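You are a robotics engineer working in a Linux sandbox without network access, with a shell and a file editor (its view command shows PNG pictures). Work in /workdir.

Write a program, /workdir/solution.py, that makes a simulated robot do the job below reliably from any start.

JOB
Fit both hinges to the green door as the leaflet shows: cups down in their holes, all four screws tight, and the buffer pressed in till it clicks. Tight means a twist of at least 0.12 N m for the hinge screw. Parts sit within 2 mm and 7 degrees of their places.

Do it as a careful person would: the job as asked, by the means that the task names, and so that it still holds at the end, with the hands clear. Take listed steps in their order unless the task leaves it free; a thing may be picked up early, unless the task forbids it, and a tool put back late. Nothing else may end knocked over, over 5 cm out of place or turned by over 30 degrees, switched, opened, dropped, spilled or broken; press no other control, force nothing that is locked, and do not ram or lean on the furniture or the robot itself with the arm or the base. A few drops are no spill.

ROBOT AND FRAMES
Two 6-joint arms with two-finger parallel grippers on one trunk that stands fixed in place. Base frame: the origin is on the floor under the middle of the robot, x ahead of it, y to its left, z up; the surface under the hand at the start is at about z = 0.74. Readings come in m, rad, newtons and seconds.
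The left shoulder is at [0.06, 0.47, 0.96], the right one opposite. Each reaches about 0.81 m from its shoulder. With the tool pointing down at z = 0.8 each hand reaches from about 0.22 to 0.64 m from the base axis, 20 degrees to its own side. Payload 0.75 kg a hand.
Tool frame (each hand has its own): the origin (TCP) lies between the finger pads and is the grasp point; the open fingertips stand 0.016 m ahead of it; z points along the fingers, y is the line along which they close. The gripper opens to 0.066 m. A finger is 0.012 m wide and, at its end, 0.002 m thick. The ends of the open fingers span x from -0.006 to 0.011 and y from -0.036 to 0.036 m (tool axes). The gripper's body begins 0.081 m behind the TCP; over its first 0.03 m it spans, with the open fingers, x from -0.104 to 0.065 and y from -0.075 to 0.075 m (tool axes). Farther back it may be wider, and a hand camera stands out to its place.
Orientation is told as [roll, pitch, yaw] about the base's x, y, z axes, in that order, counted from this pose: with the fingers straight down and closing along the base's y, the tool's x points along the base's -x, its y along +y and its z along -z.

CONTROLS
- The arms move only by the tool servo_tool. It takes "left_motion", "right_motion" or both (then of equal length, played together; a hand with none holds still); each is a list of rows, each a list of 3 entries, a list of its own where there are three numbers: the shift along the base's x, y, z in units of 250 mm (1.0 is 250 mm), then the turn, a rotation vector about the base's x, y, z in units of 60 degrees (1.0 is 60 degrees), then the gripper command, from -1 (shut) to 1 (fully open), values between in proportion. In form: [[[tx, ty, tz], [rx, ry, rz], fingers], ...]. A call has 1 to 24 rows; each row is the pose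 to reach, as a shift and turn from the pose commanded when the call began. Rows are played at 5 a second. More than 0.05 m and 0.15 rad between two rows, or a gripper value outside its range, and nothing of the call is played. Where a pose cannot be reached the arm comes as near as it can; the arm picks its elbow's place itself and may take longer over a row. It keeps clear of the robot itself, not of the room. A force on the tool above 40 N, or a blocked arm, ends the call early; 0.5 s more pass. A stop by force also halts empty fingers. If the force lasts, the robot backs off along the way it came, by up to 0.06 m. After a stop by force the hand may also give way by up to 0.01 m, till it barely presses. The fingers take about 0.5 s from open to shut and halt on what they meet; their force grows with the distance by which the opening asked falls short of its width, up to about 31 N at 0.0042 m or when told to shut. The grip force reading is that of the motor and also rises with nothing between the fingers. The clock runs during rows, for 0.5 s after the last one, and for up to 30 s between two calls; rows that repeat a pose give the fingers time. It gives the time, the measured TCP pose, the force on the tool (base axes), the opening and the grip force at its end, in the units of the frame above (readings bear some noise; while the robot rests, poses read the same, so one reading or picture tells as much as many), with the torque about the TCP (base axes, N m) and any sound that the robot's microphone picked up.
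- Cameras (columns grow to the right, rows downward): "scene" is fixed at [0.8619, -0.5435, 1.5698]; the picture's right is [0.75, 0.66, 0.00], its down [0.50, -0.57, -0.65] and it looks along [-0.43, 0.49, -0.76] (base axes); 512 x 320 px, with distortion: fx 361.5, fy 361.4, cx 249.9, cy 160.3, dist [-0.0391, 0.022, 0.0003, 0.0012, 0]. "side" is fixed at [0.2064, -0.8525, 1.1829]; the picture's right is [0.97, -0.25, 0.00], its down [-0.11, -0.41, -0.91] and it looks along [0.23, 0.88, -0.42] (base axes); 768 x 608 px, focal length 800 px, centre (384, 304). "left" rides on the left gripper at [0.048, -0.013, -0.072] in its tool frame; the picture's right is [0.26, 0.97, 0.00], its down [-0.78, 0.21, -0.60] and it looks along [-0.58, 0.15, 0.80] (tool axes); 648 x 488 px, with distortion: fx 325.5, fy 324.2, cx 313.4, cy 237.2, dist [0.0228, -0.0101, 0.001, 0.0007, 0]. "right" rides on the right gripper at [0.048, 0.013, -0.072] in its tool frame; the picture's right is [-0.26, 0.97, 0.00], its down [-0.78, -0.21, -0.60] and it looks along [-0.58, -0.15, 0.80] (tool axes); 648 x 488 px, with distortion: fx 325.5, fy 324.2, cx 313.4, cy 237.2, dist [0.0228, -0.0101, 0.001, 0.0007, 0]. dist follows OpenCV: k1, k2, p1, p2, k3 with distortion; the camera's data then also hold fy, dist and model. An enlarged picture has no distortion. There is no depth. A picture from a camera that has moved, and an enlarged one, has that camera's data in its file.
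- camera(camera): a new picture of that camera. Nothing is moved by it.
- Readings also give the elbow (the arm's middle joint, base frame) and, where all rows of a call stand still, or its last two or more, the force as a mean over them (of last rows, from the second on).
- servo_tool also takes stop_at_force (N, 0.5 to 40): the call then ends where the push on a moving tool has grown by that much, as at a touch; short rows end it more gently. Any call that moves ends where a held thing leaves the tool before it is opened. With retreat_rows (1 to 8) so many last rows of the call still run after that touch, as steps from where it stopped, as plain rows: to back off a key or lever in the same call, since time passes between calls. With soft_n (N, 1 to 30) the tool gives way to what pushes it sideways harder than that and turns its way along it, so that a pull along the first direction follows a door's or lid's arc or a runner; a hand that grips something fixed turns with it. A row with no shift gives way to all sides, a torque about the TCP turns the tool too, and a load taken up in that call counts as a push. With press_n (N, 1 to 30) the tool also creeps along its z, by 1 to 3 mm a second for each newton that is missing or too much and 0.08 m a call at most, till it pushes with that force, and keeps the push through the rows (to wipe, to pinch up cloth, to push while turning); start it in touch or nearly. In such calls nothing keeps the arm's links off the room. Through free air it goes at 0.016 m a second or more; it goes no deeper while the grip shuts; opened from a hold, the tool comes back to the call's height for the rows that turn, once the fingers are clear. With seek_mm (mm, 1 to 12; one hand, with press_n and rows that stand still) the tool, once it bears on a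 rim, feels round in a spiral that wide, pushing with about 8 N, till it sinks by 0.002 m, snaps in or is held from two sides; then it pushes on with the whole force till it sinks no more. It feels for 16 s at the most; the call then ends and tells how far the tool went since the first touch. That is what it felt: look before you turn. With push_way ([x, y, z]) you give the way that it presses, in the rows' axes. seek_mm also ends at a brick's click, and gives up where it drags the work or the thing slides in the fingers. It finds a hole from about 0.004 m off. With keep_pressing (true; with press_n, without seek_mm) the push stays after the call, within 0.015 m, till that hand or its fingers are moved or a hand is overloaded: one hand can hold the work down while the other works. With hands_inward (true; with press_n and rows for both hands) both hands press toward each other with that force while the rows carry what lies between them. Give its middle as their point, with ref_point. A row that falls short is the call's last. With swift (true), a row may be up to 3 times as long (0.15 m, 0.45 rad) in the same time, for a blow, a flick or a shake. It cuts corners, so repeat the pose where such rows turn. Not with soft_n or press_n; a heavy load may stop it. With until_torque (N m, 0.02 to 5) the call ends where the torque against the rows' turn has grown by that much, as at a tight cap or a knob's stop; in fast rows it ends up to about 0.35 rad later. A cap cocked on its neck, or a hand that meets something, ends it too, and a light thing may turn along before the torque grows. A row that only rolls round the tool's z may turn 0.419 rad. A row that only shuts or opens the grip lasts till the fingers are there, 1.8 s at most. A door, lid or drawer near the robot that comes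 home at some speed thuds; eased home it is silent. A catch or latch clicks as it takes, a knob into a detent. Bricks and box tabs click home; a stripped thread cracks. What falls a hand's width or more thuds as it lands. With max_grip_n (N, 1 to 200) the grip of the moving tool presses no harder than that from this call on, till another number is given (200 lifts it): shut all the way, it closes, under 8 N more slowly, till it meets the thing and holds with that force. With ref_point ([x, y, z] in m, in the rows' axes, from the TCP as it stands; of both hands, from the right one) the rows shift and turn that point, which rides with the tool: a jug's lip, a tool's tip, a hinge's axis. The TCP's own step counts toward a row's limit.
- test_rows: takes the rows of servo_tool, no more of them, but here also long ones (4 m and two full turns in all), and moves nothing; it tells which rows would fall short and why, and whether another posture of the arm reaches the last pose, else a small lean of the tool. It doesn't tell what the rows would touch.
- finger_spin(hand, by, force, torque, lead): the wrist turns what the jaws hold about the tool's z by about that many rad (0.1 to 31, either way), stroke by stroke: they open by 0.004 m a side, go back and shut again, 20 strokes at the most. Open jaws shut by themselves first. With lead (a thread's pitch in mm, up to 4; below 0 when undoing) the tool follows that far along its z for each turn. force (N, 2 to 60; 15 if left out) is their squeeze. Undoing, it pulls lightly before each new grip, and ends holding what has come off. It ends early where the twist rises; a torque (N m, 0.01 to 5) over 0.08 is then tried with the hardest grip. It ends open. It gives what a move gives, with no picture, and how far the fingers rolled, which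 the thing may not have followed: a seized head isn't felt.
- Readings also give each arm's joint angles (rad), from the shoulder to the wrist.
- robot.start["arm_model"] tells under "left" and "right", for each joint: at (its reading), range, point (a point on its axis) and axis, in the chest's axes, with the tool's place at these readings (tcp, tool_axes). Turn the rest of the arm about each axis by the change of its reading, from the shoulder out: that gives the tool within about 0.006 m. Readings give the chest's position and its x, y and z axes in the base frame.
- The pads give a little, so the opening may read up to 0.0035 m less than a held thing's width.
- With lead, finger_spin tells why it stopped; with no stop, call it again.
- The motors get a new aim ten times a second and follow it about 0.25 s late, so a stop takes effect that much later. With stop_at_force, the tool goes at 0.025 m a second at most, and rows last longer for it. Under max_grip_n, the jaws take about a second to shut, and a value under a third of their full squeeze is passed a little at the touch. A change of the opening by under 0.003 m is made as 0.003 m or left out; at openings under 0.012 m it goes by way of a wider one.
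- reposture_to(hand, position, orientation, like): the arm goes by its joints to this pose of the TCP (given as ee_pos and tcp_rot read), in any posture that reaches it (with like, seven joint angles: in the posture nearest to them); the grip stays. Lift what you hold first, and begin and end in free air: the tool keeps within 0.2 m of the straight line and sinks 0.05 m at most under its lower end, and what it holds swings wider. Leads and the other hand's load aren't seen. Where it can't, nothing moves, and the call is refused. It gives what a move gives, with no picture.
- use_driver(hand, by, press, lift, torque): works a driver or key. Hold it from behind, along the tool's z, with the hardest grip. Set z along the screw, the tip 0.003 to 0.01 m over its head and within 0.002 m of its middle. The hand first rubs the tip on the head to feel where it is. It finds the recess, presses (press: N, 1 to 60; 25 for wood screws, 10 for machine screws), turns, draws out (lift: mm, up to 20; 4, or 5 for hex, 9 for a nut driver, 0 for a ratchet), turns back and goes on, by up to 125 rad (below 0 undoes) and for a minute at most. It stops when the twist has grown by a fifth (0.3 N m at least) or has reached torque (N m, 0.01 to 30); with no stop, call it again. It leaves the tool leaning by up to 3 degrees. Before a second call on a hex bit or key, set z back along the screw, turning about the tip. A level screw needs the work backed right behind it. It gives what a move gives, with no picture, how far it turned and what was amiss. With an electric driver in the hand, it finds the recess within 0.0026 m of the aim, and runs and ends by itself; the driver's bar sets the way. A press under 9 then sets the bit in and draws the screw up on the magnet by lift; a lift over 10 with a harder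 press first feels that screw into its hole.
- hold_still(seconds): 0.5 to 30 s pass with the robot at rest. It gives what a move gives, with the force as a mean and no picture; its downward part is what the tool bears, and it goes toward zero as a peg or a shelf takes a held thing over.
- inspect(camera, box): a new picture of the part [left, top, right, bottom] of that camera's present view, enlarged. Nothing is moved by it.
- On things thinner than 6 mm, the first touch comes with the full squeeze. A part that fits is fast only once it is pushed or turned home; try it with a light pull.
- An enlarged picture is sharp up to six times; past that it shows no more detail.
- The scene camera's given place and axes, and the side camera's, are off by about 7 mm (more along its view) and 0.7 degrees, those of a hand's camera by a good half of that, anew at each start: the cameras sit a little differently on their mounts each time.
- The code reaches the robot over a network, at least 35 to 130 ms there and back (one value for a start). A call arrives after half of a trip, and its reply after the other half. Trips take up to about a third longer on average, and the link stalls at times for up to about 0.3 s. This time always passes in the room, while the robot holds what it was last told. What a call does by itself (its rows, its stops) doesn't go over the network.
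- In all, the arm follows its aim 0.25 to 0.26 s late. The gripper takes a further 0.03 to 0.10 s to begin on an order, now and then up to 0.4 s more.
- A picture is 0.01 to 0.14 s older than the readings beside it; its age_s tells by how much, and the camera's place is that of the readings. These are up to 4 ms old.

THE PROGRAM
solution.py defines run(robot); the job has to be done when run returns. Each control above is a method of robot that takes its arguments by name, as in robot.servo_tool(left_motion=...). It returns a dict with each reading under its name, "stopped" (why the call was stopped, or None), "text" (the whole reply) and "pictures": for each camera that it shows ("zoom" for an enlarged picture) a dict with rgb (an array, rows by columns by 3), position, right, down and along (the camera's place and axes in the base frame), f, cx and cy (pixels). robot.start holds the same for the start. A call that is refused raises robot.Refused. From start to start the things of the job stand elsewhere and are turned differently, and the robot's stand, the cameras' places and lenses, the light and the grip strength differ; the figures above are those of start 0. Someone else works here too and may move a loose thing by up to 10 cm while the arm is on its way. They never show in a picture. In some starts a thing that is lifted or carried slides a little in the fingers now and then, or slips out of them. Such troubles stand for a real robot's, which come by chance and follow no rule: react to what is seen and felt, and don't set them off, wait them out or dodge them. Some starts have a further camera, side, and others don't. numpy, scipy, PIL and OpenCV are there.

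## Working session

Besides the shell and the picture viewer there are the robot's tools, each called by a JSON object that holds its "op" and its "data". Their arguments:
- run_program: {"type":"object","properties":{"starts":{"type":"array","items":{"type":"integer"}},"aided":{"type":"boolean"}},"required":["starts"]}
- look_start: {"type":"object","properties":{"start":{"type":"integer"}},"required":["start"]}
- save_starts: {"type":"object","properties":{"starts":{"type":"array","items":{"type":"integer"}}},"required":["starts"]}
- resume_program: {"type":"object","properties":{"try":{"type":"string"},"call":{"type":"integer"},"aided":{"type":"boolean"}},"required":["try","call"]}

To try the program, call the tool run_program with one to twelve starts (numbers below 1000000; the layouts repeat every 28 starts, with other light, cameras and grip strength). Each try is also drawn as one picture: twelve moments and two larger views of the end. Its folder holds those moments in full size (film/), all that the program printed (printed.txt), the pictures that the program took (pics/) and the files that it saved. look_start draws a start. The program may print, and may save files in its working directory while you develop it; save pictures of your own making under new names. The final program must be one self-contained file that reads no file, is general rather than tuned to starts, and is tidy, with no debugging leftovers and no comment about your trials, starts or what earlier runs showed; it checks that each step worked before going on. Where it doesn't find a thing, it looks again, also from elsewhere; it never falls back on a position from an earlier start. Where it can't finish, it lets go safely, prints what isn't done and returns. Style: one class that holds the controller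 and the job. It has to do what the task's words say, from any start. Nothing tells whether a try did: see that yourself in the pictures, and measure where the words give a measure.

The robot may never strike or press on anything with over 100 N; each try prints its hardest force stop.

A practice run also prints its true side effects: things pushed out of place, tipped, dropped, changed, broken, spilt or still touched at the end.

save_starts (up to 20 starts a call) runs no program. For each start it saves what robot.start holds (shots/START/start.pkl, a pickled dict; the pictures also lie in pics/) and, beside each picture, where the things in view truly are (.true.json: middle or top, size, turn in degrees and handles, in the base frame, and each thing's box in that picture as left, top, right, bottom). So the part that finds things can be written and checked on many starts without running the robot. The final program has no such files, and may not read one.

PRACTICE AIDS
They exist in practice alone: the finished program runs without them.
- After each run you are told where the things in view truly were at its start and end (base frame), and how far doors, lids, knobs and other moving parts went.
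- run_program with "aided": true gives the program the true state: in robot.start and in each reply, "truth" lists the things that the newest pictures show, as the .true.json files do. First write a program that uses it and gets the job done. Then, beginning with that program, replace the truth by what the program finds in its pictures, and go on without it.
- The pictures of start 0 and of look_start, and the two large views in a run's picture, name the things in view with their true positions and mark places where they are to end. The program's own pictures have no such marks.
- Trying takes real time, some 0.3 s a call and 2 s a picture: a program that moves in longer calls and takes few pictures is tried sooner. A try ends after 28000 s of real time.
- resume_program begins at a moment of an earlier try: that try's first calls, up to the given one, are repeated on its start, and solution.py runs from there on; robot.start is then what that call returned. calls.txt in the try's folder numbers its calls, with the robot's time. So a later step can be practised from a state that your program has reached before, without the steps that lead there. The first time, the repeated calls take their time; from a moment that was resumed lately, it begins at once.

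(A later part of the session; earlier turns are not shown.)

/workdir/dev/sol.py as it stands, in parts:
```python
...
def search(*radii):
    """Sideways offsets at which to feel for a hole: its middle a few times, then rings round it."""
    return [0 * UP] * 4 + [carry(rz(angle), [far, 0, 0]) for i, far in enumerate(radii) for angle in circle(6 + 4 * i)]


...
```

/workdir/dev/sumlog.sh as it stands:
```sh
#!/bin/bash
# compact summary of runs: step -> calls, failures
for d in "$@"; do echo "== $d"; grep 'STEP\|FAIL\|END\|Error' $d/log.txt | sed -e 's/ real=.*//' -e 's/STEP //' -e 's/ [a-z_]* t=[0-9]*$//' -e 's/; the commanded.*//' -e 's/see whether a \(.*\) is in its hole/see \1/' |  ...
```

{"op": "run_program", "data": {"starts": [28,33,34,35], "aided": true}}

```text
start 28: the program ran to its end; ended at 842 s after 373 calls; force stops 0; side effects: none; picture: runs/050_start28/film.png
truly, at the start (base frame, m): concealed hinge middle [0.722, 0.323, 0.783], turned 64.0 degrees; concealed hinge middle [0.426, 0.445, 0.763], turned 63.0 degrees; hinge screw middle [0.438, -0.378, 0.744], turned 162.0 degrees; hinge screw middle [0.389, -0.262, 0.744], turned -49.0 degrees; hinge screw middle [0.386, -0.18, 0.744], turned -137.0 degrees; hinge screw middle [0.6, -0.245, 0.744], turned -126.0 degrees; door buffer middle [0.464, -0.421, 0.748], turned 9.0 degrees; screw block middle [0.495, -0.3, 0.749], turned -90.0 degrees; wall unit door middle [0.555, 0.0, 0.749], turned -90.0 degrees; electric cross screwdriver middle [0.733, -0.274, 0.899], turned -83.0 degrees; way bar (green end pushed in: it drives in; red: o middle [0.729, -0.274, 0.848], slid to 0.005 (shut -0.005, open 0.005); cross screwdriver middle [0.745, -0.357, 0.841],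 turned -83.0 degrees; electric cross screwdriver shaft middle [0.734, -0.274, 0.795], turned to -0.0 degrees (shut 0.0, open 360.0); hinge block middle [0.565, 0.31, 0.749], turned -90.0 degrees; tool block middle [0.74, -0.316, 0.775], turned -83.0 degrees
truly, at the end (base frame, m): concealed hinge middle [0.653, -0.095, 0.789], turned -89.0 degrees; concealed hinge middle [0.649, 0.135, 0.789], turned -88.0 degrees; hinge screw middle [0.694, -0.07, 0.744], turned -93.0 degrees; hinge screw middle [0.641, -0.119, 0.766], turned -135.0 degrees; hinge screw middle [0.636, 0.159, 0.766], turned 94.0 degrees; hinge screw middle [0.637, 0.111, 0.766], turned 168.0 degrees; door buffer middle [0.464, -0.421, 0.748], turned 9.0 degrees; screw block middle [0.495, -0.3, 0.749], turned -90.0 degrees
truly, parts that move: way bar (green end pushed in: it drives in; red: o slides from -5 (shut) to 5 (open) mm: 5 at the start, 5 to 5 on the way, 5 at the end; electric cross screwdriver shaft turns from 0 (shut) to 360 (open) degrees: -0 at the start, -0 to -0 on the way, -0 at the end
not done: set screw 2
not done: tighten screw 1
not done: tighten screw 2
not done: tighten screw 3
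not done: tighten screw 4
not done: set the buffer
not done: press the buffer in

start 33: the program ran to its end; ended at 1445 s after 712 calls; force stops 0; side effects: none; picture: runs/050_start33/film.png
truly, at the start (base frame, m): concealed hinge middle [0.508, 0.454, 0.763], turned 71.0 degrees; concealed hinge middle [0.381, 0.328, 0.763], turned 11.0 degrees; hinge screw middle [0.451, -0.231, 0.744], turned -168.0 degrees; hinge screw middle [0.347, -0.382, 0.744], turned 106.0 degrees; hinge screw middle [0.487, -0.376, 0.744], turned -34.0 degrees; hinge screw middle [0.395, -0.377, 0.744], turned 86.0 degrees; door buffer middle [0.559, -0.264, 0.748], turned -180.0 degrees; wall unit door middle [0.505, 0.0, 0.749], turned -90.0 degrees; screw block middle [0.445, -0.3, 0.749], turned -90.0 degrees; electric cross screwdriver middle [0.647, -0.311, 0.899], turned -73.0 degrees; way bar (green end pushed in: it drives in; red: o middle [0.642, -0.312, 0.848], slid to 0.005 (shut -0.005, open 0.005); hinge block middle [0.512, 0.319, 0.749], turned -70.0 degrees; electric cross screwdriver shaft middle [0.647, -0.311, 0.795], turned to -0.0 degrees (shut 0.0, open 360.0); cross screwdriver middle [0.672, -0.391, 0.841], turned -73.0 degrees; tool block middle [0.66, -0.351, 0.775], turned -73.0 degrees
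truly, at the end (base frame, m): concealed hinge middle [0.612, 0.114, 0.789], turned -90.0 degrees; concealed hinge middle [0.608, -0.116, 0.789], turned -89.0 degrees; hinge screw middle [0.599, 0.09, 0.755], turned 20.0 degrees; hinge screw middle [0.596, -0.092, 0.755], turned -27.0 degrees; hinge screw middle [0.6, 0.138, 0.755], turned -34.0 degrees; hinge screw middle [0.595, -0.14, 0.755], turned -120.0 degrees; door buffer middle [0.394, 0.003, 0.758], turned -74.0 degrees; screw block middle [0.445, -0.3, 0.749], turned -90.0 degrees; hinge block middle [0.512, 0.319, 0.749], turned -70.0 degrees
truly, parts that move: way bar (green end pushed in: it drives in; red: o slides from -5 (shut) to 5 (open) mm: 5 at the start, 5 to 5 on the way, 5 at the end; electric cross screwdriver shaft turns from 0 (shut) to 360 (open) degrees: -0 at the start, -12923.9 to -0 on the way, -12923.7 at the end

start 34: the program ran to its end; ended at 581 s after 252 calls; force stops 0; side effects: none; picture: runs/050_start34/film.png
truly, at the start (base frame, m): concealed hinge middle [0.468, 0.26, 0.786], turned -94.0 degrees; concealed hinge middle [0.624, 0.382, 0.763], turned -35.0 degrees; hinge screw middle [0.337, -0.115, 0.744], turned -61.0 degrees; hinge screw middle [0.346, -0.353, 0.744], turned 119.0 degrees; hinge screw middle [0.666, -0.303, 0.744], turned -62.0 degrees; hinge screw middle [0.414, -0.284, 0.744], turned -88.0 degrees; door buffer middle [0.341, -0.427, 0.748], turned -60.0 degrees; electric cross screwdriver middle [0.571, -0.39, 0.899], turned -82.0 degrees; way bar (green end pushed in: it drives in; red: o middle [0.566, -0.39, 0.848], slid to 0.005 (shut -0.005, open 0.005); screw block middle [0.445, -0.35, 0.749], turned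 -90.0 degrees; cross screwdriver middle [0.583, -0.472, 0.841], turned -82.0 degrees; electric cross screwdriver shaft middle [0.572, -0.389, 0.795], turned to -0.0 degrees (shut 0.0, open 360.0); wall unit door middle [0.505, -0.05, 0.749], turned -90.0 degrees; tool block middle [0.578, -0.432, 0.775], turned -82.0 degrees
truly, at the end (base frame, m): 
truly, parts that move: way bar (green end pushed in: it drives in; red: o slides from -5 (shut) to 5 (open) mm: 5 at the start, 5 to 5 on the way, 5 at the end; electric cross screwdriver shaft turns from 0 (shut) to 360 (open) degrees: -0 at the start, -0 to -0 on the way, -0 at the end
not done: set screw 3
not done: set screw 4
not done: set screw 1
not done: set screw 2
not done: tighten screw 1
not done: tighten screw 2
not done: tighten screw 3
not done: tighten screw 4
not done: set the buffer
not done: press the buffer in

start 35: the program ran to its end; ended at 1140 s after 574 calls; force stops 0; side effects: none; picture: runs/050_start35/film.png
truly, at the start (base frame, m): concealed hinge middle [0.338, 0.355, 0.783], turned -120.0 degrees; concealed hinge middle [0.636, 0.395, 0.783], turned -134.0 degrees; hinge screw middle [0.52, -0.161, 0.744], turned 73.0 degrees; hinge screw middle [0.295, 0.145, 0.744], turned 86.0 degrees; hinge screw middle [0.35, -0.314, 0.744], turned -131.0 degrees; hinge screw middle [0.476, -0.148, 0.744], turned -160.0 degrees; door buffer middle [0.276, -0.131, 0.748], turned 169.0 degrees; wall unit door middle [0.455, 0.1, 0.749], turned -90.0 degrees; screw block middle [0.357, -0.179, 0.749], turned -86.0 degrees; electric cross screwdriver middle [0.702, -0.187, 0.899], turned -111.0 degrees; cross screwdriver middle [0.674, -0.266, 0.841], turned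 -111.0 degrees; hinge block middle [0.465, 0.41, 0.749], turned -90.0 degrees; way bar (green end pushed in: it drives in; red: o middle [0.698, -0.186, 0.848], slid to 0.005 (shut -0.005, open 0.005)
truly, at the end (base frame, m): concealed hinge middle [0.567, 0.215, 0.789], turned -90.0 degrees; concealed hinge middle [0.567, -0.015, 0.789], turned -91.0 degrees; hinge screw middle [0.554, -0.039, 0.755], turned 75.0 degrees; hinge screw middle [0.554, 0.191, 0.755], turned 92.0 degrees; hinge screw middle [0.554, 0.009, 0.755], turned 78.0 degrees; hinge screw middle [0.554, 0.239, 0.755], turned -31.0 degrees; door buffer middle [0.351, 0.1, 0.758], turned -57.0 degrees; hinge block middle [0.465, 0.41, 0.749], turned -90.0 degrees; screw block middle [0.357, -0.18, 0.749], turned -85.0 degrees
truly, parts that move: way bar (green end pushed in: it drives in; red: o slides from -5 (shut) to 5 (open) mm: 5 at the start, 5 to 5 on the way, 5 at the end; electric cross screwdriver shaft turns from 0 (shut) to 360 (open) degrees: -0 at the start, -8010 to 0.8 on the way, -8009.3 at the end
```

```bash
cd /workdir; dev/sumlog.sh runs/050*
```

```text
== runs/050_start28
 0 find the parts and the tools| 74 draw the door within reach|102 fit hinge 1|116 FAIL the hinge left the fingers|117 fit hinge 1|180 fit hinge 2|213 set screw 3|272 set screw 4|299 set screw 1|332 set screw 2|353 FAIL the screw left the fingers|354 see screw|360 set screw 2|365 FAIL no grip brings the screw to its place|366 set screw 2|368 FAIL no grip brings the screw to its place|369 set screw 2|371 FAIL no grip brings the screw to its place|372 set screw 2|372 set screw 2|END ['set screw 2', 'tighten screw 1', 'tighten screw 2', 'tighten screw 3', 'tighten screw 4', 'set the buffer', 'press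 the buffer in'] 373 calls rea|
== runs/050_start33
 0 find the parts and the tools| 67 fit hinge 1|120 fit hinge 2|153 set screw 3|201 set screw 4|266 set screw 1|294 FAIL the screw left the fingers|295 see screw|301 set screw 1|305 FAIL no grip brings the screw to its place|306 set screw 1|308 FAIL no grip brings the screw to its place|309 set screw 1|362 set screw 2|397 tighten screw 1|432 FAIL the screw has not gone down|433 see screw|446 tighten screw 1|476 tighten screw 2|496 tighten screw 3|514 tighten screw 4|542 FAIL the screw is not seen under the bit|543 find the door|547 see screw|559 tighten screw 4|588 put the driver back|624 set the buffer|694 press the buffer in|708 |708 |END [] 712 calls real 1471 1444.8|
== runs/050_start34
 0 find the parts and the tools| 72 fit hinge 1|126 fit hinge 2|181 set screw 3|232 FAIL the screw left the fingers|233 see screw|239 set screw 3|244 FAIL no grip brings the screw to its place|245 set screw 3|247 FAIL no grip brings the screw to its place|248 set screw 3|250 FAIL no grip brings the screw to its place|251 set screw 3|252 set screw 3|END ['set screw 3', 'set screw 4', 'set screw 1', 'set screw 2', 'tighten screw 1', 'tighten screw 2', 'tighten screw 3', 'tighten screw 4', 'set the |
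== runs/050_start35
 0 find the parts and the tools| 75 fit hinge 1|130 fit hinge 2|161 set screw 3|208 set screw 4|257 set screw 1|285 set screw 2|313 tighten screw 1|345 tighten screw 2|363 tighten screw 3|408 tighten screw 4|427 put the driver back|461 set the buffer|558 press the buffer in|572 |574 |END [] 574 calls real 1148 1140.5|
```

```bash
cd /workdir; f(){ awk -v a=$2 -v b=$3 '$1>=a && $1<=b' runs/050_start$1/log.txt | tr -s ' ' | sed 's/ pic /#/; s/deep //; s/hinge screw//' | cut -c1-150; echo ----; }; f 28 340 366; f 33 283 320;  f 34 215 245
```

```text
340 shut w 9.6
342 hold True 0.70 w 9.6 [-1.5 -0.8 1.3] [-0.1 0. 0.5]#80
345 hold True 0.70 w 9.6 [-1.9 -1.2 1.7] [-0. -0.1 0.6]#81
347 door True 0.70 [540. 22.7] 0.31 hinge -0.0 [0.0, 1.0]#82
349 dab [-0.5 1.6 -0.5] 0 
350 dab [-0.2 -0.1 0.8] 0 
351 dab [ 0.1 -0.5 -1.3] 0 
352 hold True 0.62 w 9.6 [-1.9 -1.5 1.7] [-0.2 -0.2 0.7]#83
352 door True 0.74 [540.3 22.4] 0.31 hinge -0.1 [0.0, 1.0]#83
352 tip [ 0.3 -0.7 5. ] ([0.64, -0.07, 0.771], 1)
353 FAIL the screw left the fingers
354 STEP see whether a screw is in its hole look_again t=803 real=763
356 take_aim False
358 door True 0.67 [540.1 19.3] 1.15 hinge 0.5 [1.0, 1.0]#84
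358 stands False 0.00 [0. 0.] [-0. -0. 0.] ([0.641, -0.119, 0.766], 0)#84
360 door True 0.68 [539.6 20.1] 1.11 hinge 0.4 [1.0, 1.0]#85
360 stands False 0.04 [-0.7 0.7] [0.1 0.1 0.1] ([0.641, -0.119, 0.766], 0)#85
360 STEP set screw 2 stand t=812 real=773
363 examine screw [636. -65. 761.] False 0.42
365 examine screw [695. -65. 743.] True 0.75
365 FAIL no grip brings the screw to its place
366 STEP set screw 2 stand t=827 real=786
----
283 hold True 0.43 w 9.5 [-5.8 19.3 4.1] [-3.9 -0.1 0.8]#65
286 hold True 0.44 w 9.5 [-5.6 18.2 4.4] [-3.7 -0.3 0.8]#66
288 door True 0.58 [506.7 4.5] 0.81 hinge 0.0 [-1.0, 0.0]#67
290 dab [ 0. -0.6 -2.3] 0 
291 dab [1. 0.4 2. ] 0 
292 dab [-0.4 -0.8 -0.8] 0 
293 hold True 0.41 w 9.5 [-5.1 17.6 4.3] [-4. -0.3 2.2]#68
293 door True 0.65 [506.2 4.5] 0.75 hinge -0.6 [-1.0, 0.0]#68
293 tip [ 2.1 -0.3 5.1] ([0.605, -0.14, 0.771], 19)
294 FAIL the screw left the fingers
295 STEP see whether a screw is in its hole look_again t=673 real=615
297 take_aim False
299 door True 0.73 [502.1 3.4] -0.21 hinge -1.7 [-3.0, -1.0]#69
299 stands False 0.00 [0. 0.] [0. 0. 0.] ([0.669, -0.144, 0.744], 77)#69
301 door True 0.66 [501.7 4.7] -0.35 hinge -0.6 [-3.0, -1.0]#70
301 stands False 0.00 [0. 0.] [0. 0. 0.] ([0.669, -0.144, 0.744], 77)#70
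301 STEP set screw 1 stand t=686 real=628
303 examine screw [ 598. -134. 761.] False 0.22
305 examine screw [ 665. -140. 743.] True 0.80
305 FAIL no grip brings the screw to its place
306 STEP set screw 1 stand t=698 real=640
308 examine screw [ 671. -138. 743.] True 0.80
308 FAIL no grip brings the screw to its place
309 STEP set screw 1 stand t=704 real=646
311 examine screw [ 671. -138. 743.] True 0.73
311 grip screw right rough z [ 0.64 -0.45 -0.62] x [0.8 0.5 0.4] q [ 0.4 1. 1. 0.6 0.6 -1. ]
316 refine screw True 0.90#76
318 dab [1.2 0.1 0.8] 0 
319 dab [-0.4 -0.2 0.9] 0 
320 dab [2.4 0.3 2.2] 0.002 
----
215 shut w 9.7
217 hold True 0.66 w 9.7 [ 0.1 -0.8 -1.2] [-1.5 0.4 0.9]#52
220 hold True 0.79 w 9.7 [ 0.3 -0.9 -1.3] [-1.5 0.4 0.8]#53
222 door True 0.61 [503.9 -55.1] -0.96 hinge -0.4 [0.0, 0.0]#54
224 dab [ 0.4 0.1 -2. ] 0 
225 dab [-1.4 -1.4 0.1] 0 
226 dab [ 1.2 -0.8 0.3] 0 
227 hold True 0.84 w 9.7 [ 0.7 -0.7 -1.9] [-1.6 0.5 1. ]#55
227 door True 0.66 [504.8 -55.4] -0.96 hinge 0.5 [0.0, 0.0]#55
227 tip [ 0.1 -1.5 7.3] ([0.603, 0.04, 0.774], 0)
228 dab [-1. -2.4 0.2] 0.0015 
229 hold True 0.81 w 9.5 [-0.6 -0.5 -0.9] [-3.7 0.5 0.7]#56
229 door True 0.71 [507.8 -57.7] -0.82 hinge -5.0 [-5.0, 0.0]#56
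229 tip [-2.5 -1.5 1.5] ([0.602, 0.038, 0.769], 2)
230 dab [1.8 0.8 1.8] 0.0015 
231 hold True 0.74 w 9.5 [-0.7 0.1 -1. ] [-3.8 0.5 0.8]#57
231 door True 0.73 [507.9 -57.8] -0.82 hinge -5.5 [-5.0, 0.0]#57
231 tip [0.1 0.9 2. ] ([0.605, 0.04, 0.769], 1)
232 FAIL the screw left the fingers
233 STEP see whether a screw is in its hole look_again t=542 real=483
235 take_aim False
237 door True 0.67 [505. -54.2] -0.97 hinge -7.0 []#58
237 stands False 0.00 [0. 0.] [0. 0. 0.] None#58
239 door True 0.69 [504.9 -54.3] -0.88 hinge -7.4 []#59
239 stands False 0.00 [-0. -0.1] [-0. 0. -0.] None#59
239 STEP set screw 3 stand t=552 real=493
242 examine screw [600. 38. 761.] False 0.29
244 examine screw [655. -20. 743.] True 0.92
244 FAIL no grip brings the screw to its place
245 STEP set screw 3 stand t=564 real=504
----
```

```bash
cd /workdir; cat > tmp/q5.py <<'E'
import sys,re,glob
# per screw insertion: grip lean, holds, number of tip looks, outcome
for d in sys.argv[1:]:
    L=[re.sub(r'\s+',' ',l).strip() for l in open(d+'/log.txt')]; cur=None; out=[]
    for l in L:
        if 'grip screw' in l or 'grip buffer' in l:
            cur=dict(n=l.split()[0],arm=l.split()[3],fine='fine' in l,z=re.search(r'z \[(.*?)\]',l).group(1),holds=[],tips=0,res='',w='',d=''); out.append(cur)
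        elif 'grip ' in l: cur=None
        elif cur:
            if ' hold ' in l: m=re.findall(r'\[(.*?)\]',l); cur['holds'].append((float(m[0].split()[1]),*map(float,m[1].split()[::2])))
            if ' tip ' in l: cur['tips']+=1
            if 'dab' in l and not cur['w']: cur['d']=re.search(r'\[(.*?)\]',l).group(1)
            if 'shut' in l: cur['w']=l.split()[-1]
            if 'FAIL' in l and not cur['res']: cur['res']=l.split('FAIL')[1]
            if 'set down' in l and not cur['res']: cur['res']='down'
            if 'stands' in l and not cur['res']: cur['res']='stands '+l.split()[2]
    for c in out:
        if c['fine'] and c['holds']: print(d[5:],c['n'],c['arm'][0],c['z'].strip(),'w',c['w'],'pick',c['d'],'|',c['holds'][0],c['holds'][-1],c['tips'],c['res'])
E
python3 tmp/q5.py runs/046* runs/049* runs/050*
```

```text
046_start12 178 l 0.53 0. -0.85 w 9.6 pick  0.1 -0.4 1.5 | (-1.9, -0.9, 0.5) (-0.8, -1.6, 1.1) 5 stands True
046_start12 235 l 0.53 0. -0.85 w 9.6 pick -0.4 -0.6 1.9 | (-0.8, -1.7, -0.2) (-0.4, -2.3, 0.2) 2 stands True
046_start12 263 r 0.6 0. -0.8 w 9.6 pick -0.3 0.4 0.8 | (-1.3, -0.3, 0.6) (-16.2, 0.4, 1.0) 2 stands True
046_start12 289 r 0.79 0. -0.62 w 9.6 pick 1.1 0.5 2.2 | (0.7, 0.6, 2.3) (-26.3, -2.1, 1.9) 3 down
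046_start12 326 r 0.67 0. -0.74 w 9.6 pick  0.6 -0.1 2.5 | (-1.5, -2.2, 1.7) (-2.1, -2.4, 1.8) 2 stands True
046_start12 517 r 0.64 0. -0.77 w 0.0 pick  0.9 0.3 -0.6 | (0.1, 0.1, -1.1) (1.3, 0.2, -1.2) 2 stands True
046_start31 224 l 0.6 0. -0.8 w 9.5 pick  1.1 -0.2 -0.5 | (-3.4, 0.3, -1.3) (-5.5, 0.5, -1.2) 2 stands True
046_start31 278 l 0.53 0. -0.85 w 9.5 pick  0.3 -0. 2.  | (-2.2, -0.7, 1.0) (-2.9, -1.0, 0.9) 2 stands True
046_start31 330 r 0.53 0. -0.85 w 9.5 pick -0.5 0.5 1.2 | (-1.8, -0.3, 0.6) (-2.3, -0.2, 0.7) 3 stands True
046_start31 382 l 0.6 0. -0.8 w 9.5 pick  0.2 -0.6 1.7 | (-1.7, -0.7, 0.1) (-1.1, -1.0, 0.1) 4 stands True
046_start31 478 r 0.84 0. -0.54 w 9.5 pick -0.1 0.4 2.6 | (0.6, -1.0, 2.3) (0.4, -1.7, 3.6) 2 stands True
046_start31 719 r 0.71 0. -0.71 w 0.0 pick -0.2 0.7 0.1 | (0.5, 0.6, -0.3) (1.3, 0.4, 0.0) 4 stands True
046_start4 167 r 0.53 0. -0.85 w 9.4 pick -0.3 0. -0.2 | (11.5, -1.2, -0.6) (13.8, -2.3, 1.0) 0 down
046_start4 192 l 0.53 0. -0.85 w 9.8 pick  0.6 -0.9 1.8 | (-2.4, -1.3, 1.4) (-5.6, -2.7, 2.5) 3 stands True
046_start4 248 l 0.79 0. -0.62 w 9.4 pick 0. 0.5 2.3 | (0.9, -0.7, 1.7) (3.6, -0.9, 2.0) 3 stands True
046_start4 303 r 0.79 0. -0.62 w 9.4 pick  1. 0. -0.6 | (-1.5, 1.2, 1.4) (-3.4, -2.8, 1.4) 6  the hole is not where it was
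046_start4 351 r 0.67 0. -0.74 w 9.4 pick  0.7 -0.6 0.4 | (-2.1, 0.4, 1.0) (-5.1, -0.1, 1.4) 2 stands True
046_start4 548 r 0.71 0. -0.71 w 0.0 pick -0.8 0.6 -1.  | (-23.7, 1.2, -1.2) (-24.1, 1.3, -1.4) 5 stands True
049_start36 358 l 0.67 0. -0.74 w 9.6 pick  0.4 -0.4 -1.  | (-1.7, 1.2, -0.5) (-1.3, 1.0, -0.4) 2 stands True
049_start36 408 l 0.6 0. -0.8 w 9.6 pick  0.5 -0.8 -1.  | (0.3, -0.2, -1.2) (-0.3, -0.5, -0.9) 2 stands True
049_start36 434 r 0.79 0. -0.62 w 9.6 pick 0. 0. 0.6 | (0.4, -0.8, 1.2) (6.4, -2.3, 2.9) 4 stands True
049_start36 467 r 0.84 0. -0.54 w 9.6 pick  0.4 -0.2 -1.8 | (-0.5, 0.1, -0.2) (3.9, -0.5, 1.1) 12 stands False
049_start48 203 r 0.53 0. -0.85 w 9.5 pick -0.5 -0.6 1.4 | (-0.7, -0.6, 1.0) (-2.5, -1.0, 1.1) 2 stands True
049_start48 230 r 0.67 0. -0.74 w 9.5 pick -0.4 -0.8 0.6 | (0.3, 0.1, 0.1) (-0.2, -0.9, 1.8) 2 stands True
049_start48 281 r 0.53 0. -0.85 w 9.5 pick  0.5 -0.7 0.4 | (-1.9, 0.7, 1.0) (-1.7, -0.0, 1.2) 2 stands True
049_start48 307 r 0.6 0. -0.8 w 9.5 pick  0.4 -0.6 -0.7 | (-0.4, 0.8, 0.2) (-1.2, -0.8, 1.8) 2 stands True
049_start48 462 r 0.71 0. -0.71 w 14.6 pick  0.3 0.1 -1.6 | (0.0, 0.9, -1.4) (0.2, 1.0, -1.6) 4  the hole is not where it was
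050_start28 235 l 0.6 0. -0.8 w 9.6 pick 0.7 0.4 1.4 | (-0.3, -0.1, 1.3) (-12.3, -0.1, 1.7) 4 stands True
050_start28 272 l 0.53 -0.21 -0.82 w 9.6 pick  0.5 -0.3 1.3 | (-0.9, -0.1, 0.3) (-4.8, -0.1, 0.6) 3 stands True
050_start28 299 r 0.79 0. -0.62 w 9.6 pick  0.1 0.3 -0.5 | (-0.4, -1.3, 0.9) (0.6, -1.3, 0.8) 4 stands True
050_start28 332 r 0.67 0. -0.74 w 9.6 pick -0.5 0.4 0.9 | (-0.8, -0.1, 0.5) (-1.5, -0.2, 0.7) 1  the screw left the fingers
050_start33 175 l 0.53 0. -0.85 w 9.6 pick  0.3 -0.3 2.3 | (-0.2, -1.6, 0.7) (0.0, -1.8, 1.1) 2 stands True
050_start33 234 l 0.79 0. -0.62 w 9.5 pick  0.5 -0.3 1.9 | (0.9, -1.0, 1.3) (1.1, -1.7, 2.7) 2 stands True
050_start33 266 r 0.53 0. -0.85 w 9.5 pick  0.4 -0.7 2.9 | (-3.5, -4.9, -1.4) (17.6, -4.0, 2.2) 1  the screw left the fingers
050_start33 334 r 0.6 0.19 -0.77 w 9.7 pick 0.3 1.4 4.4 | (-0.8, -3.1, 2.7) (-0.1, -3.3, 3.0) 2 stands True
050_start33 362 r 0.53 0. -0.85 w 9.5 pick 0.3 0. 1.3 | (-2.2, -0.7, 0.5) (-9.6, -5.7, -0.1) 7 stands True
050_start33 645 r 0.71 0. -0.71 w 0.0 pick -0.2 0.6 -0.8 | (1.6, 0.6, -1.1) (1.7, 0.4, -1.1) 15 stands True
050_start34 203 l 0.6 0. -0.8 w 9.7 pick  0.9 -0.2 0.5 | (-0.8, -1.5, 0.9) (0.1, -3.8, 0.8) 3  the screw left the fingers
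050_start35 181 l 0.53 0. -0.85 w 9.4 pick -0.1 0.1 2.  | (-1.3, -0.8, 1.5) (-4.1, -1.3, 1.7) 2 stands True
050_start35 230 l 0.53 0. -0.85 w 9.4 pick  0.6 -0.6 0.8 | (-2.9, -1.3, 0.1) (-1.6, -1.7, 0.2) 2 stands True
050_start35 257 r 0.53 0.21 -0.82 w 9.4 pick -0.7 -0.2 3.  | (-0.3, -1.8, 1.6) (-0.7, -2.1, 1.6) 2 stands True
050_start35 285 r 0.67 0. -0.74 w 9.4 pick  0.3 -0.3 1.3 | (-0.5, 0.3, 1.4) (-1.2, -0.5, 3.0) 2 stands True
050_start35 482 r 0.71 0. -0.71 w 0.0 pick  0.4 0.4 -1.7 | (0.8, 0.8, -1.1) (1.9, 0.5, -1.1) 26 stands True
```

```bash
cd /workdir; ls; wc -l src/*; ls runs | tail -20
```

```text
build.sh
dev
pics
runs
shots
solution.py
src
start0
tmp
tools_list.py
   271 src/a_geometry.py
   244 src/b_shapes.py
   270 src/c_vision.py
   251 src/d_motion.py
   444 src/e_look.py
   240 src/f_handle.py
   425 src/g_job.py
  2145 total
044_start37
044_start4
045_start12
045_start2
045_start31
045_start4
046_start12
046_start2
046_start31
046_start4
047_start2
048_start2
049_start30
049_start36
049_start48
049_start53
050_start28
050_start33
050_start34
050_start35
```

```bash
cd /workdir; grep -n "    def \|^def \|^class " src/*.py
```

```text
src/a_geometry.py:29:def shift(*offset):
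src/a_geometry.py:35:def turn(*vector):
src/a_geometry.py:41:def rx(angle):
src/a_geometry.py:45:def ry(angle):
src/a_geometry.py:49:def rz(angle):
src/a_geometry.py:53:def twist(x):
src/a_geometry.py:58:def untwist(pose):
src/a_geometry.py:62:def carry(pose, points):
src/a_geometry.py:66:def offset(a, b, point=(0, 0, 0)):
src/a_geometry.py:71:def heading(pose):
src/a_geometry.py:75:def angle_between(a, b):
src/a_geometry.py:80:def circle(count):
src/a_geometry.py:84:def box_distance(points, pose, half):
src/a_geometry.py:110:def senses(side):
src/a_geometry.py:114:def frames(side, joints):
src/a_geometry.py:130:def forward(side, joints):
src/a_geometry.py:134:def jacobian(side, joints, point=(0, 0, 0), link=5):
src/a_geometry.py:141:def gravity(side, joints, load):
src/a_geometry.py:147:def nearest(side, tool, joints):
src/a_geometry.py:156:def inverse(side, tools):
src/a_geometry.py:176:def shortfall(value, easy, least):
src/a_geometry.py:181:def hand_balls(opening):
src/a_geometry.py:194:def spread(poses, balls):
src/a_geometry.py:198:def clearance(side, joints, balls, boxes):
src/a_geometry.py:211:def between(a, b, step):
src/a_geometry.py:222:def paced(side, corners, balls, room):
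src/a_geometry.py:234:def route(start, goal, room, rng, margin=0.03):
src/a_geometry.py:239:    def free(a, b):
src/a_geometry.py:244:    def branch(tree, i):
src/b_shapes.py:3:def lathe(*profile, at=(0, 0), sides=24):
src/b_shapes.py:9:def cuboid(xs, ys, zs, rounding=0.0):
src/b_shapes.py:16:def pinches(frames, leans, width, opening, depth, flips=(1, -1), cost=0.0, fine=True, slant=0.0):
src/b_shapes.py:29:def any_way(middle, rest, width, opening, depth):
src/b_shapes.py:36:def touches():
src/b_shapes.py:46:def shape(name, look, parts, marks=(), spacing=1.5 * MM, middle=None, flat=False, **more):
src/b_shapes.py:53:    def add(a, b, first, second, outward, sharp):
src/b_shapes.py:85:def resting(kind, attitude, x, y, level):
src/b_shapes.py:91:def attitudes(*angles):
src/b_shapes.py:96:def both_ways(*leans):
src/b_shapes.py:186:def search(*radii):
src/b_shapes.py:191:def overreach(door):
src/b_shapes.py:197:def unseen(height):
src/b_shapes.py:202:def new(kind, pose):
src/b_shapes.py:207:def shaded(kind):
src/b_shapes.py:212:def canonical(kind, pose):
src/b_shapes.py:217:def at_rest(kind, pose):
src/b_shapes.py:228:def rolled(pose, degrees=range(0, 360, 15)):
src/b_shapes.py:232:def stances(thing):
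src/b_shapes.py:239:def runs(kind, tools, lift):
src/c_vision.py:8:def project(picture, points):
src/c_vision.py:13:def sight_lines(picture, pixels):
src/c_vision.py:18:def on_level(picture, pixels, level):
src/c_vision.py:23:def scale(picture, points):
src/c_vision.py:28:def sample(image, pixels, nearest_pixel=False):
src/c_vision.py:35:def hidden(points, eye, screens):
src/c_vision.py:45:def cached(function):
src/c_vision.py:47:    def wrapper(picture, *arguments):
src/c_vision.py:55:def finger_solids(tool, opening):
src/c_vision.py:61:def unhindered(picture):
src/c_vision.py:71:def tones(picture):
src/c_vision.py:78:def coloured(picture, look):
src/c_vision.py:90:def salience(picture, look, size):
src/c_vision.py:107:def slopes(picture, look):
src/c_vision.py:115:def contrast(look, dx, dy, nx, ny):
src/c_vision.py:122:def edges(picture, kind, pose):
src/c_vision.py:144:def skin(kind, pose, index):
src/c_vision.py:149:def solids(kind, pose):
src/c_vision.py:153:def track(picture, kind, pose, doubt, windows=(3, 2, 1, 0.6), about=None, others=()):
src/c_vision.py:184:        def misses(x):
src/c_vision.py:199:def sweep(picture, kind, poses, reach, keep=4):
src/c_vision.py:227:def is_orange(picture, pose):
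src/c_vision.py:234:def table_tint(pictures, sides):
src/c_vision.py:242:def stamp(pictures, look, inside, outside, headings, allowed=True, against=1.0):
src/c_vision.py:263:def face(low, high, step=0.02):
src/c_vision.py:265:    def grid(margin):
src/d_motion.py:3:class Fitter:
src/d_motion.py:6:    def __init__(self, robot):
src/d_motion.py:20:    def call(self, control, **arguments):
src/d_motion.py:29:    def read_pose(self, arm):
src/d_motion.py:34:    def joints(self, arm):
src/d_motion.py:42:    def tool(self, arm):
src/d_motion.py:45:    def width(self, arm):
src/d_motion.py:50:    def weight(self, arm, joints):
src/d_motion.py:53:    def friction(self, arm, joints):
src/d_motion.py:57:    def motor_aim(self, arm, joints):
src/d_motion.py:61:    def play(self, arm, aims):
src/d_motion.py:71:    def servo(self, arm, poses):
src/d_motion.py:91:    def fingers(self, arm, opening, rows=4):
src/d_motion.py:96:    def follow(self, arm, path):
src/d_motion.py:100:    def line(self, arm, goal, step=0.015):
src/d_motion.py:111:    def obstacles(self, *but):
src/d_motion.py:116:    def balls(self, arm):
src/d_motion.py:122:    def travel(self, arm, goal, opening=OPEN):
src/d_motion.py:131:        def room(joints):
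src/d_motion.py:146:    def take_aim(self, arm, joints):
src/d_motion.py:156:    def park(self, arm):
src/d_motion.py:161:    def dab(self, arm, goal, point, way=-UP, deep=0.0, gain=0.6):
src/d_motion.py:186:    def settle(self, arm, goal, point, way=-UP, tries=3):
src/d_motion.py:194:    def arrive(self, arm, goal, point, way, deep):
src/d_motion.py:204:    def push(self, arm, goal, point, force, rows=3):
src/d_motion.py:211:    def bear_down(self, arm, goal, point, force, rows=3):
src/d_motion.py:217:    def shove(self, arm, way):
src/d_motion.py:224:    def plough(self, arm, goal, point, way):
src/d_motion.py:236:    def rise(self, arm, height):
src/d_motion.py:239:    def postures(self, arm, tools, balls, boxes, room=(0.003, 0.014)):
src/e_look.py:3:    def snapshot(self, camera, box):
src/e_look.py:11:    def picture(self, arm, point=None, size=None):
src/e_look.py:28:    def overview(self):
src/e_look.py:34:    def place_picture(self, arm, picture):
src/e_look.py:40:    def viewpoint(self, arm, point, distance, tilts, azimuths=circle(12), roll=None, chance=0.0, but=None):
src/e_look.py:54:    def look_from_above(self, point, tilts=(10, 0, 25, 40, 55), closest=0.22, **options):
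src/e_look.py:64:    def add_view(self, arm, point, distance, tilts, azimuths, roll):
src/e_look.py:70:    def calibrate(self, passes):
src/e_look.py:86:            def door(x):
src/e_look.py:89:            def misses(x):
src/e_look.py:108:    def first_sight(self):
src/e_look.py:122:    def level(self, points, margin=0.0):
src/e_look.py:133:    def gap(self, kind, pose):
src/e_look.py:139:    def ground(self, picture, kind, pose):
src/e_look.py:144:    def suspects(self, kind, pictures, but=None):
src/e_look.py:162:    def on_table(self, points):
src/e_look.py:166:    def follow_edges(self, picture, thing, kind, pose, doubt, windows):
src/e_look.py:175:    def best_fit(self, picture, thing, poses, loose=1.0):
src/e_look.py:183:        def fits(poses, tilt, height):
src/e_look.py:187:        def merit(fit):
src/e_look.py:190:        def rested(poses):
src/e_look.py:203:    def refine(self, picture, thing):
src/e_look.py:215:    def examine(self, arm, thing, point, picture=None):
src/e_look.py:235:    def confirm(self, thing, sure=0.55):
src/e_look.py:243:    def find(self, kind, count):
src/e_look.py:264:    def on_door(self, point):
src/e_look.py:267:    def views(self):
src/e_look.py:270:    def find_furniture(self, overview):
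src/e_look.py:285:    def spot_driver(self, views):
src/e_look.py:294:    def align_furniture(self):
src/e_look.py:304:    def find_driver(self, views):
src/e_look.py:323:    def find_block(self, picture, pose):
src/e_look.py:330:    def survey(self):
src/e_look.py:357:    def find_again(self, thing):
src/e_look.py:378:    def move_door(self, pose):
src/e_look.py:385:    def fit_door(self, picture, point, loose=1.0, screens=()):
src/e_look.py:404:    def fit_flange(self, picture, hinge, door, loose, others):
src/e_look.py:406:        def best(poses, windows, margin=0.0):
src/e_look.py:427:    def find_door(self):
src/f_handle.py:3:    def grip_costs(self, thing, poses, lift, boxes, least=0.003, part=slice(None)):
src/f_handle.py:15:    def free_places(self, thing):
src/f_handle.py:24:    def prospects(self, thing, targets, lift):
src/f_handle.py:43:    def choose_grip(self, thing, from_grip):
src/f_handle.py:60:    def choose_pose(self, arm, poses, lift, extra=0.0):
src/f_handle.py:67:    def lift(self, thing):
src/f_handle.py:73:    def holder(self, thing):
src/f_handle.py:76:    def take(self, thing, from_grip):
src/f_handle.py:109:    def check_hold(self, arm, picture=None):
src/f_handle.py:142:    def let_go(self, arm):
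src/f_handle.py:151:    def look_at(self, arm, thing):
src/f_handle.py:162:    def set_down(self, arm, places, extra=0.0):
src/f_handle.py:181:    def set_aside(self, arm):
src/f_handle.py:185:    def carry_to(self, arm, joints):
src/f_handle.py:193:    def bring(self, thing, targets, lift):
src/f_handle.py:213:    def prepare(self, thing):
src/f_handle.py:221:    def sight_door(self, arm, place, radius):
src/g_job.py:3:    def plan_touch(self, place, way=0 * UP):
src/g_job.py:13:    def touch(self, place, way=0 * UP):
src/g_job.py:21:    def in_the_way(self, way):
src/g_job.py:28:    def choose_push(self, misfit):
src/g_job.py:41:    def slide_door(self, misfit):
src/g_job.py:62:    def clear_away(self, thing):
src/g_job.py:71:    def draw_door_near(self):
src/g_job.py:74:    def push_door_back(self):
src/g_job.py:79:    def seated(self, hinge, cup):
src/g_job.py:95:    def fit_hinge(self, cup):
src/g_job.py:110:    def feel_for_cup(self, arm, cup):
src/g_job.py:114:        def goal(aside):
src/g_job.py:134:    def close_up(self, arm, hole):
src/g_job.py:139:    def tip_over(self, arm, hole):
src/g_job.py:149:    def eye_over(self, hole):
src/g_job.py:155:    def stand(self, kind, hole):
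src/g_job.py:174:    def feel_for_mouth(self, arm, hole, seat):
src/g_job.py:181:        def goal(aside):
src/g_job.py:216:    def stands(self, arm, thing):
src/g_job.py:237:    def look_again(self, thing):
src/g_job.py:247:    def aim_bit(self, arm, screw):
src/g_job.py:266:    def drive(self, hole):
src/g_job.py:271:        def goal(height):
src/g_job.py:300:    def free_bit(self, arm):
src/g_job.py:310:    def press_buffer(self):
src/g_job.py:331:    def stow_driver(self):
src/g_job.py:358:    def next_part(self, kind, seat):
src/g_job.py:364:    def part_in(self, seat):
src/g_job.py:367:    def pending(self):
src/g_job.py:391:    def attempt(self, method, *arguments):
src/g_job.py:404:    def report(self, trouble):
src/g_job.py:407:    def run(self):
src/g_job.py:424:def run(robot):
```

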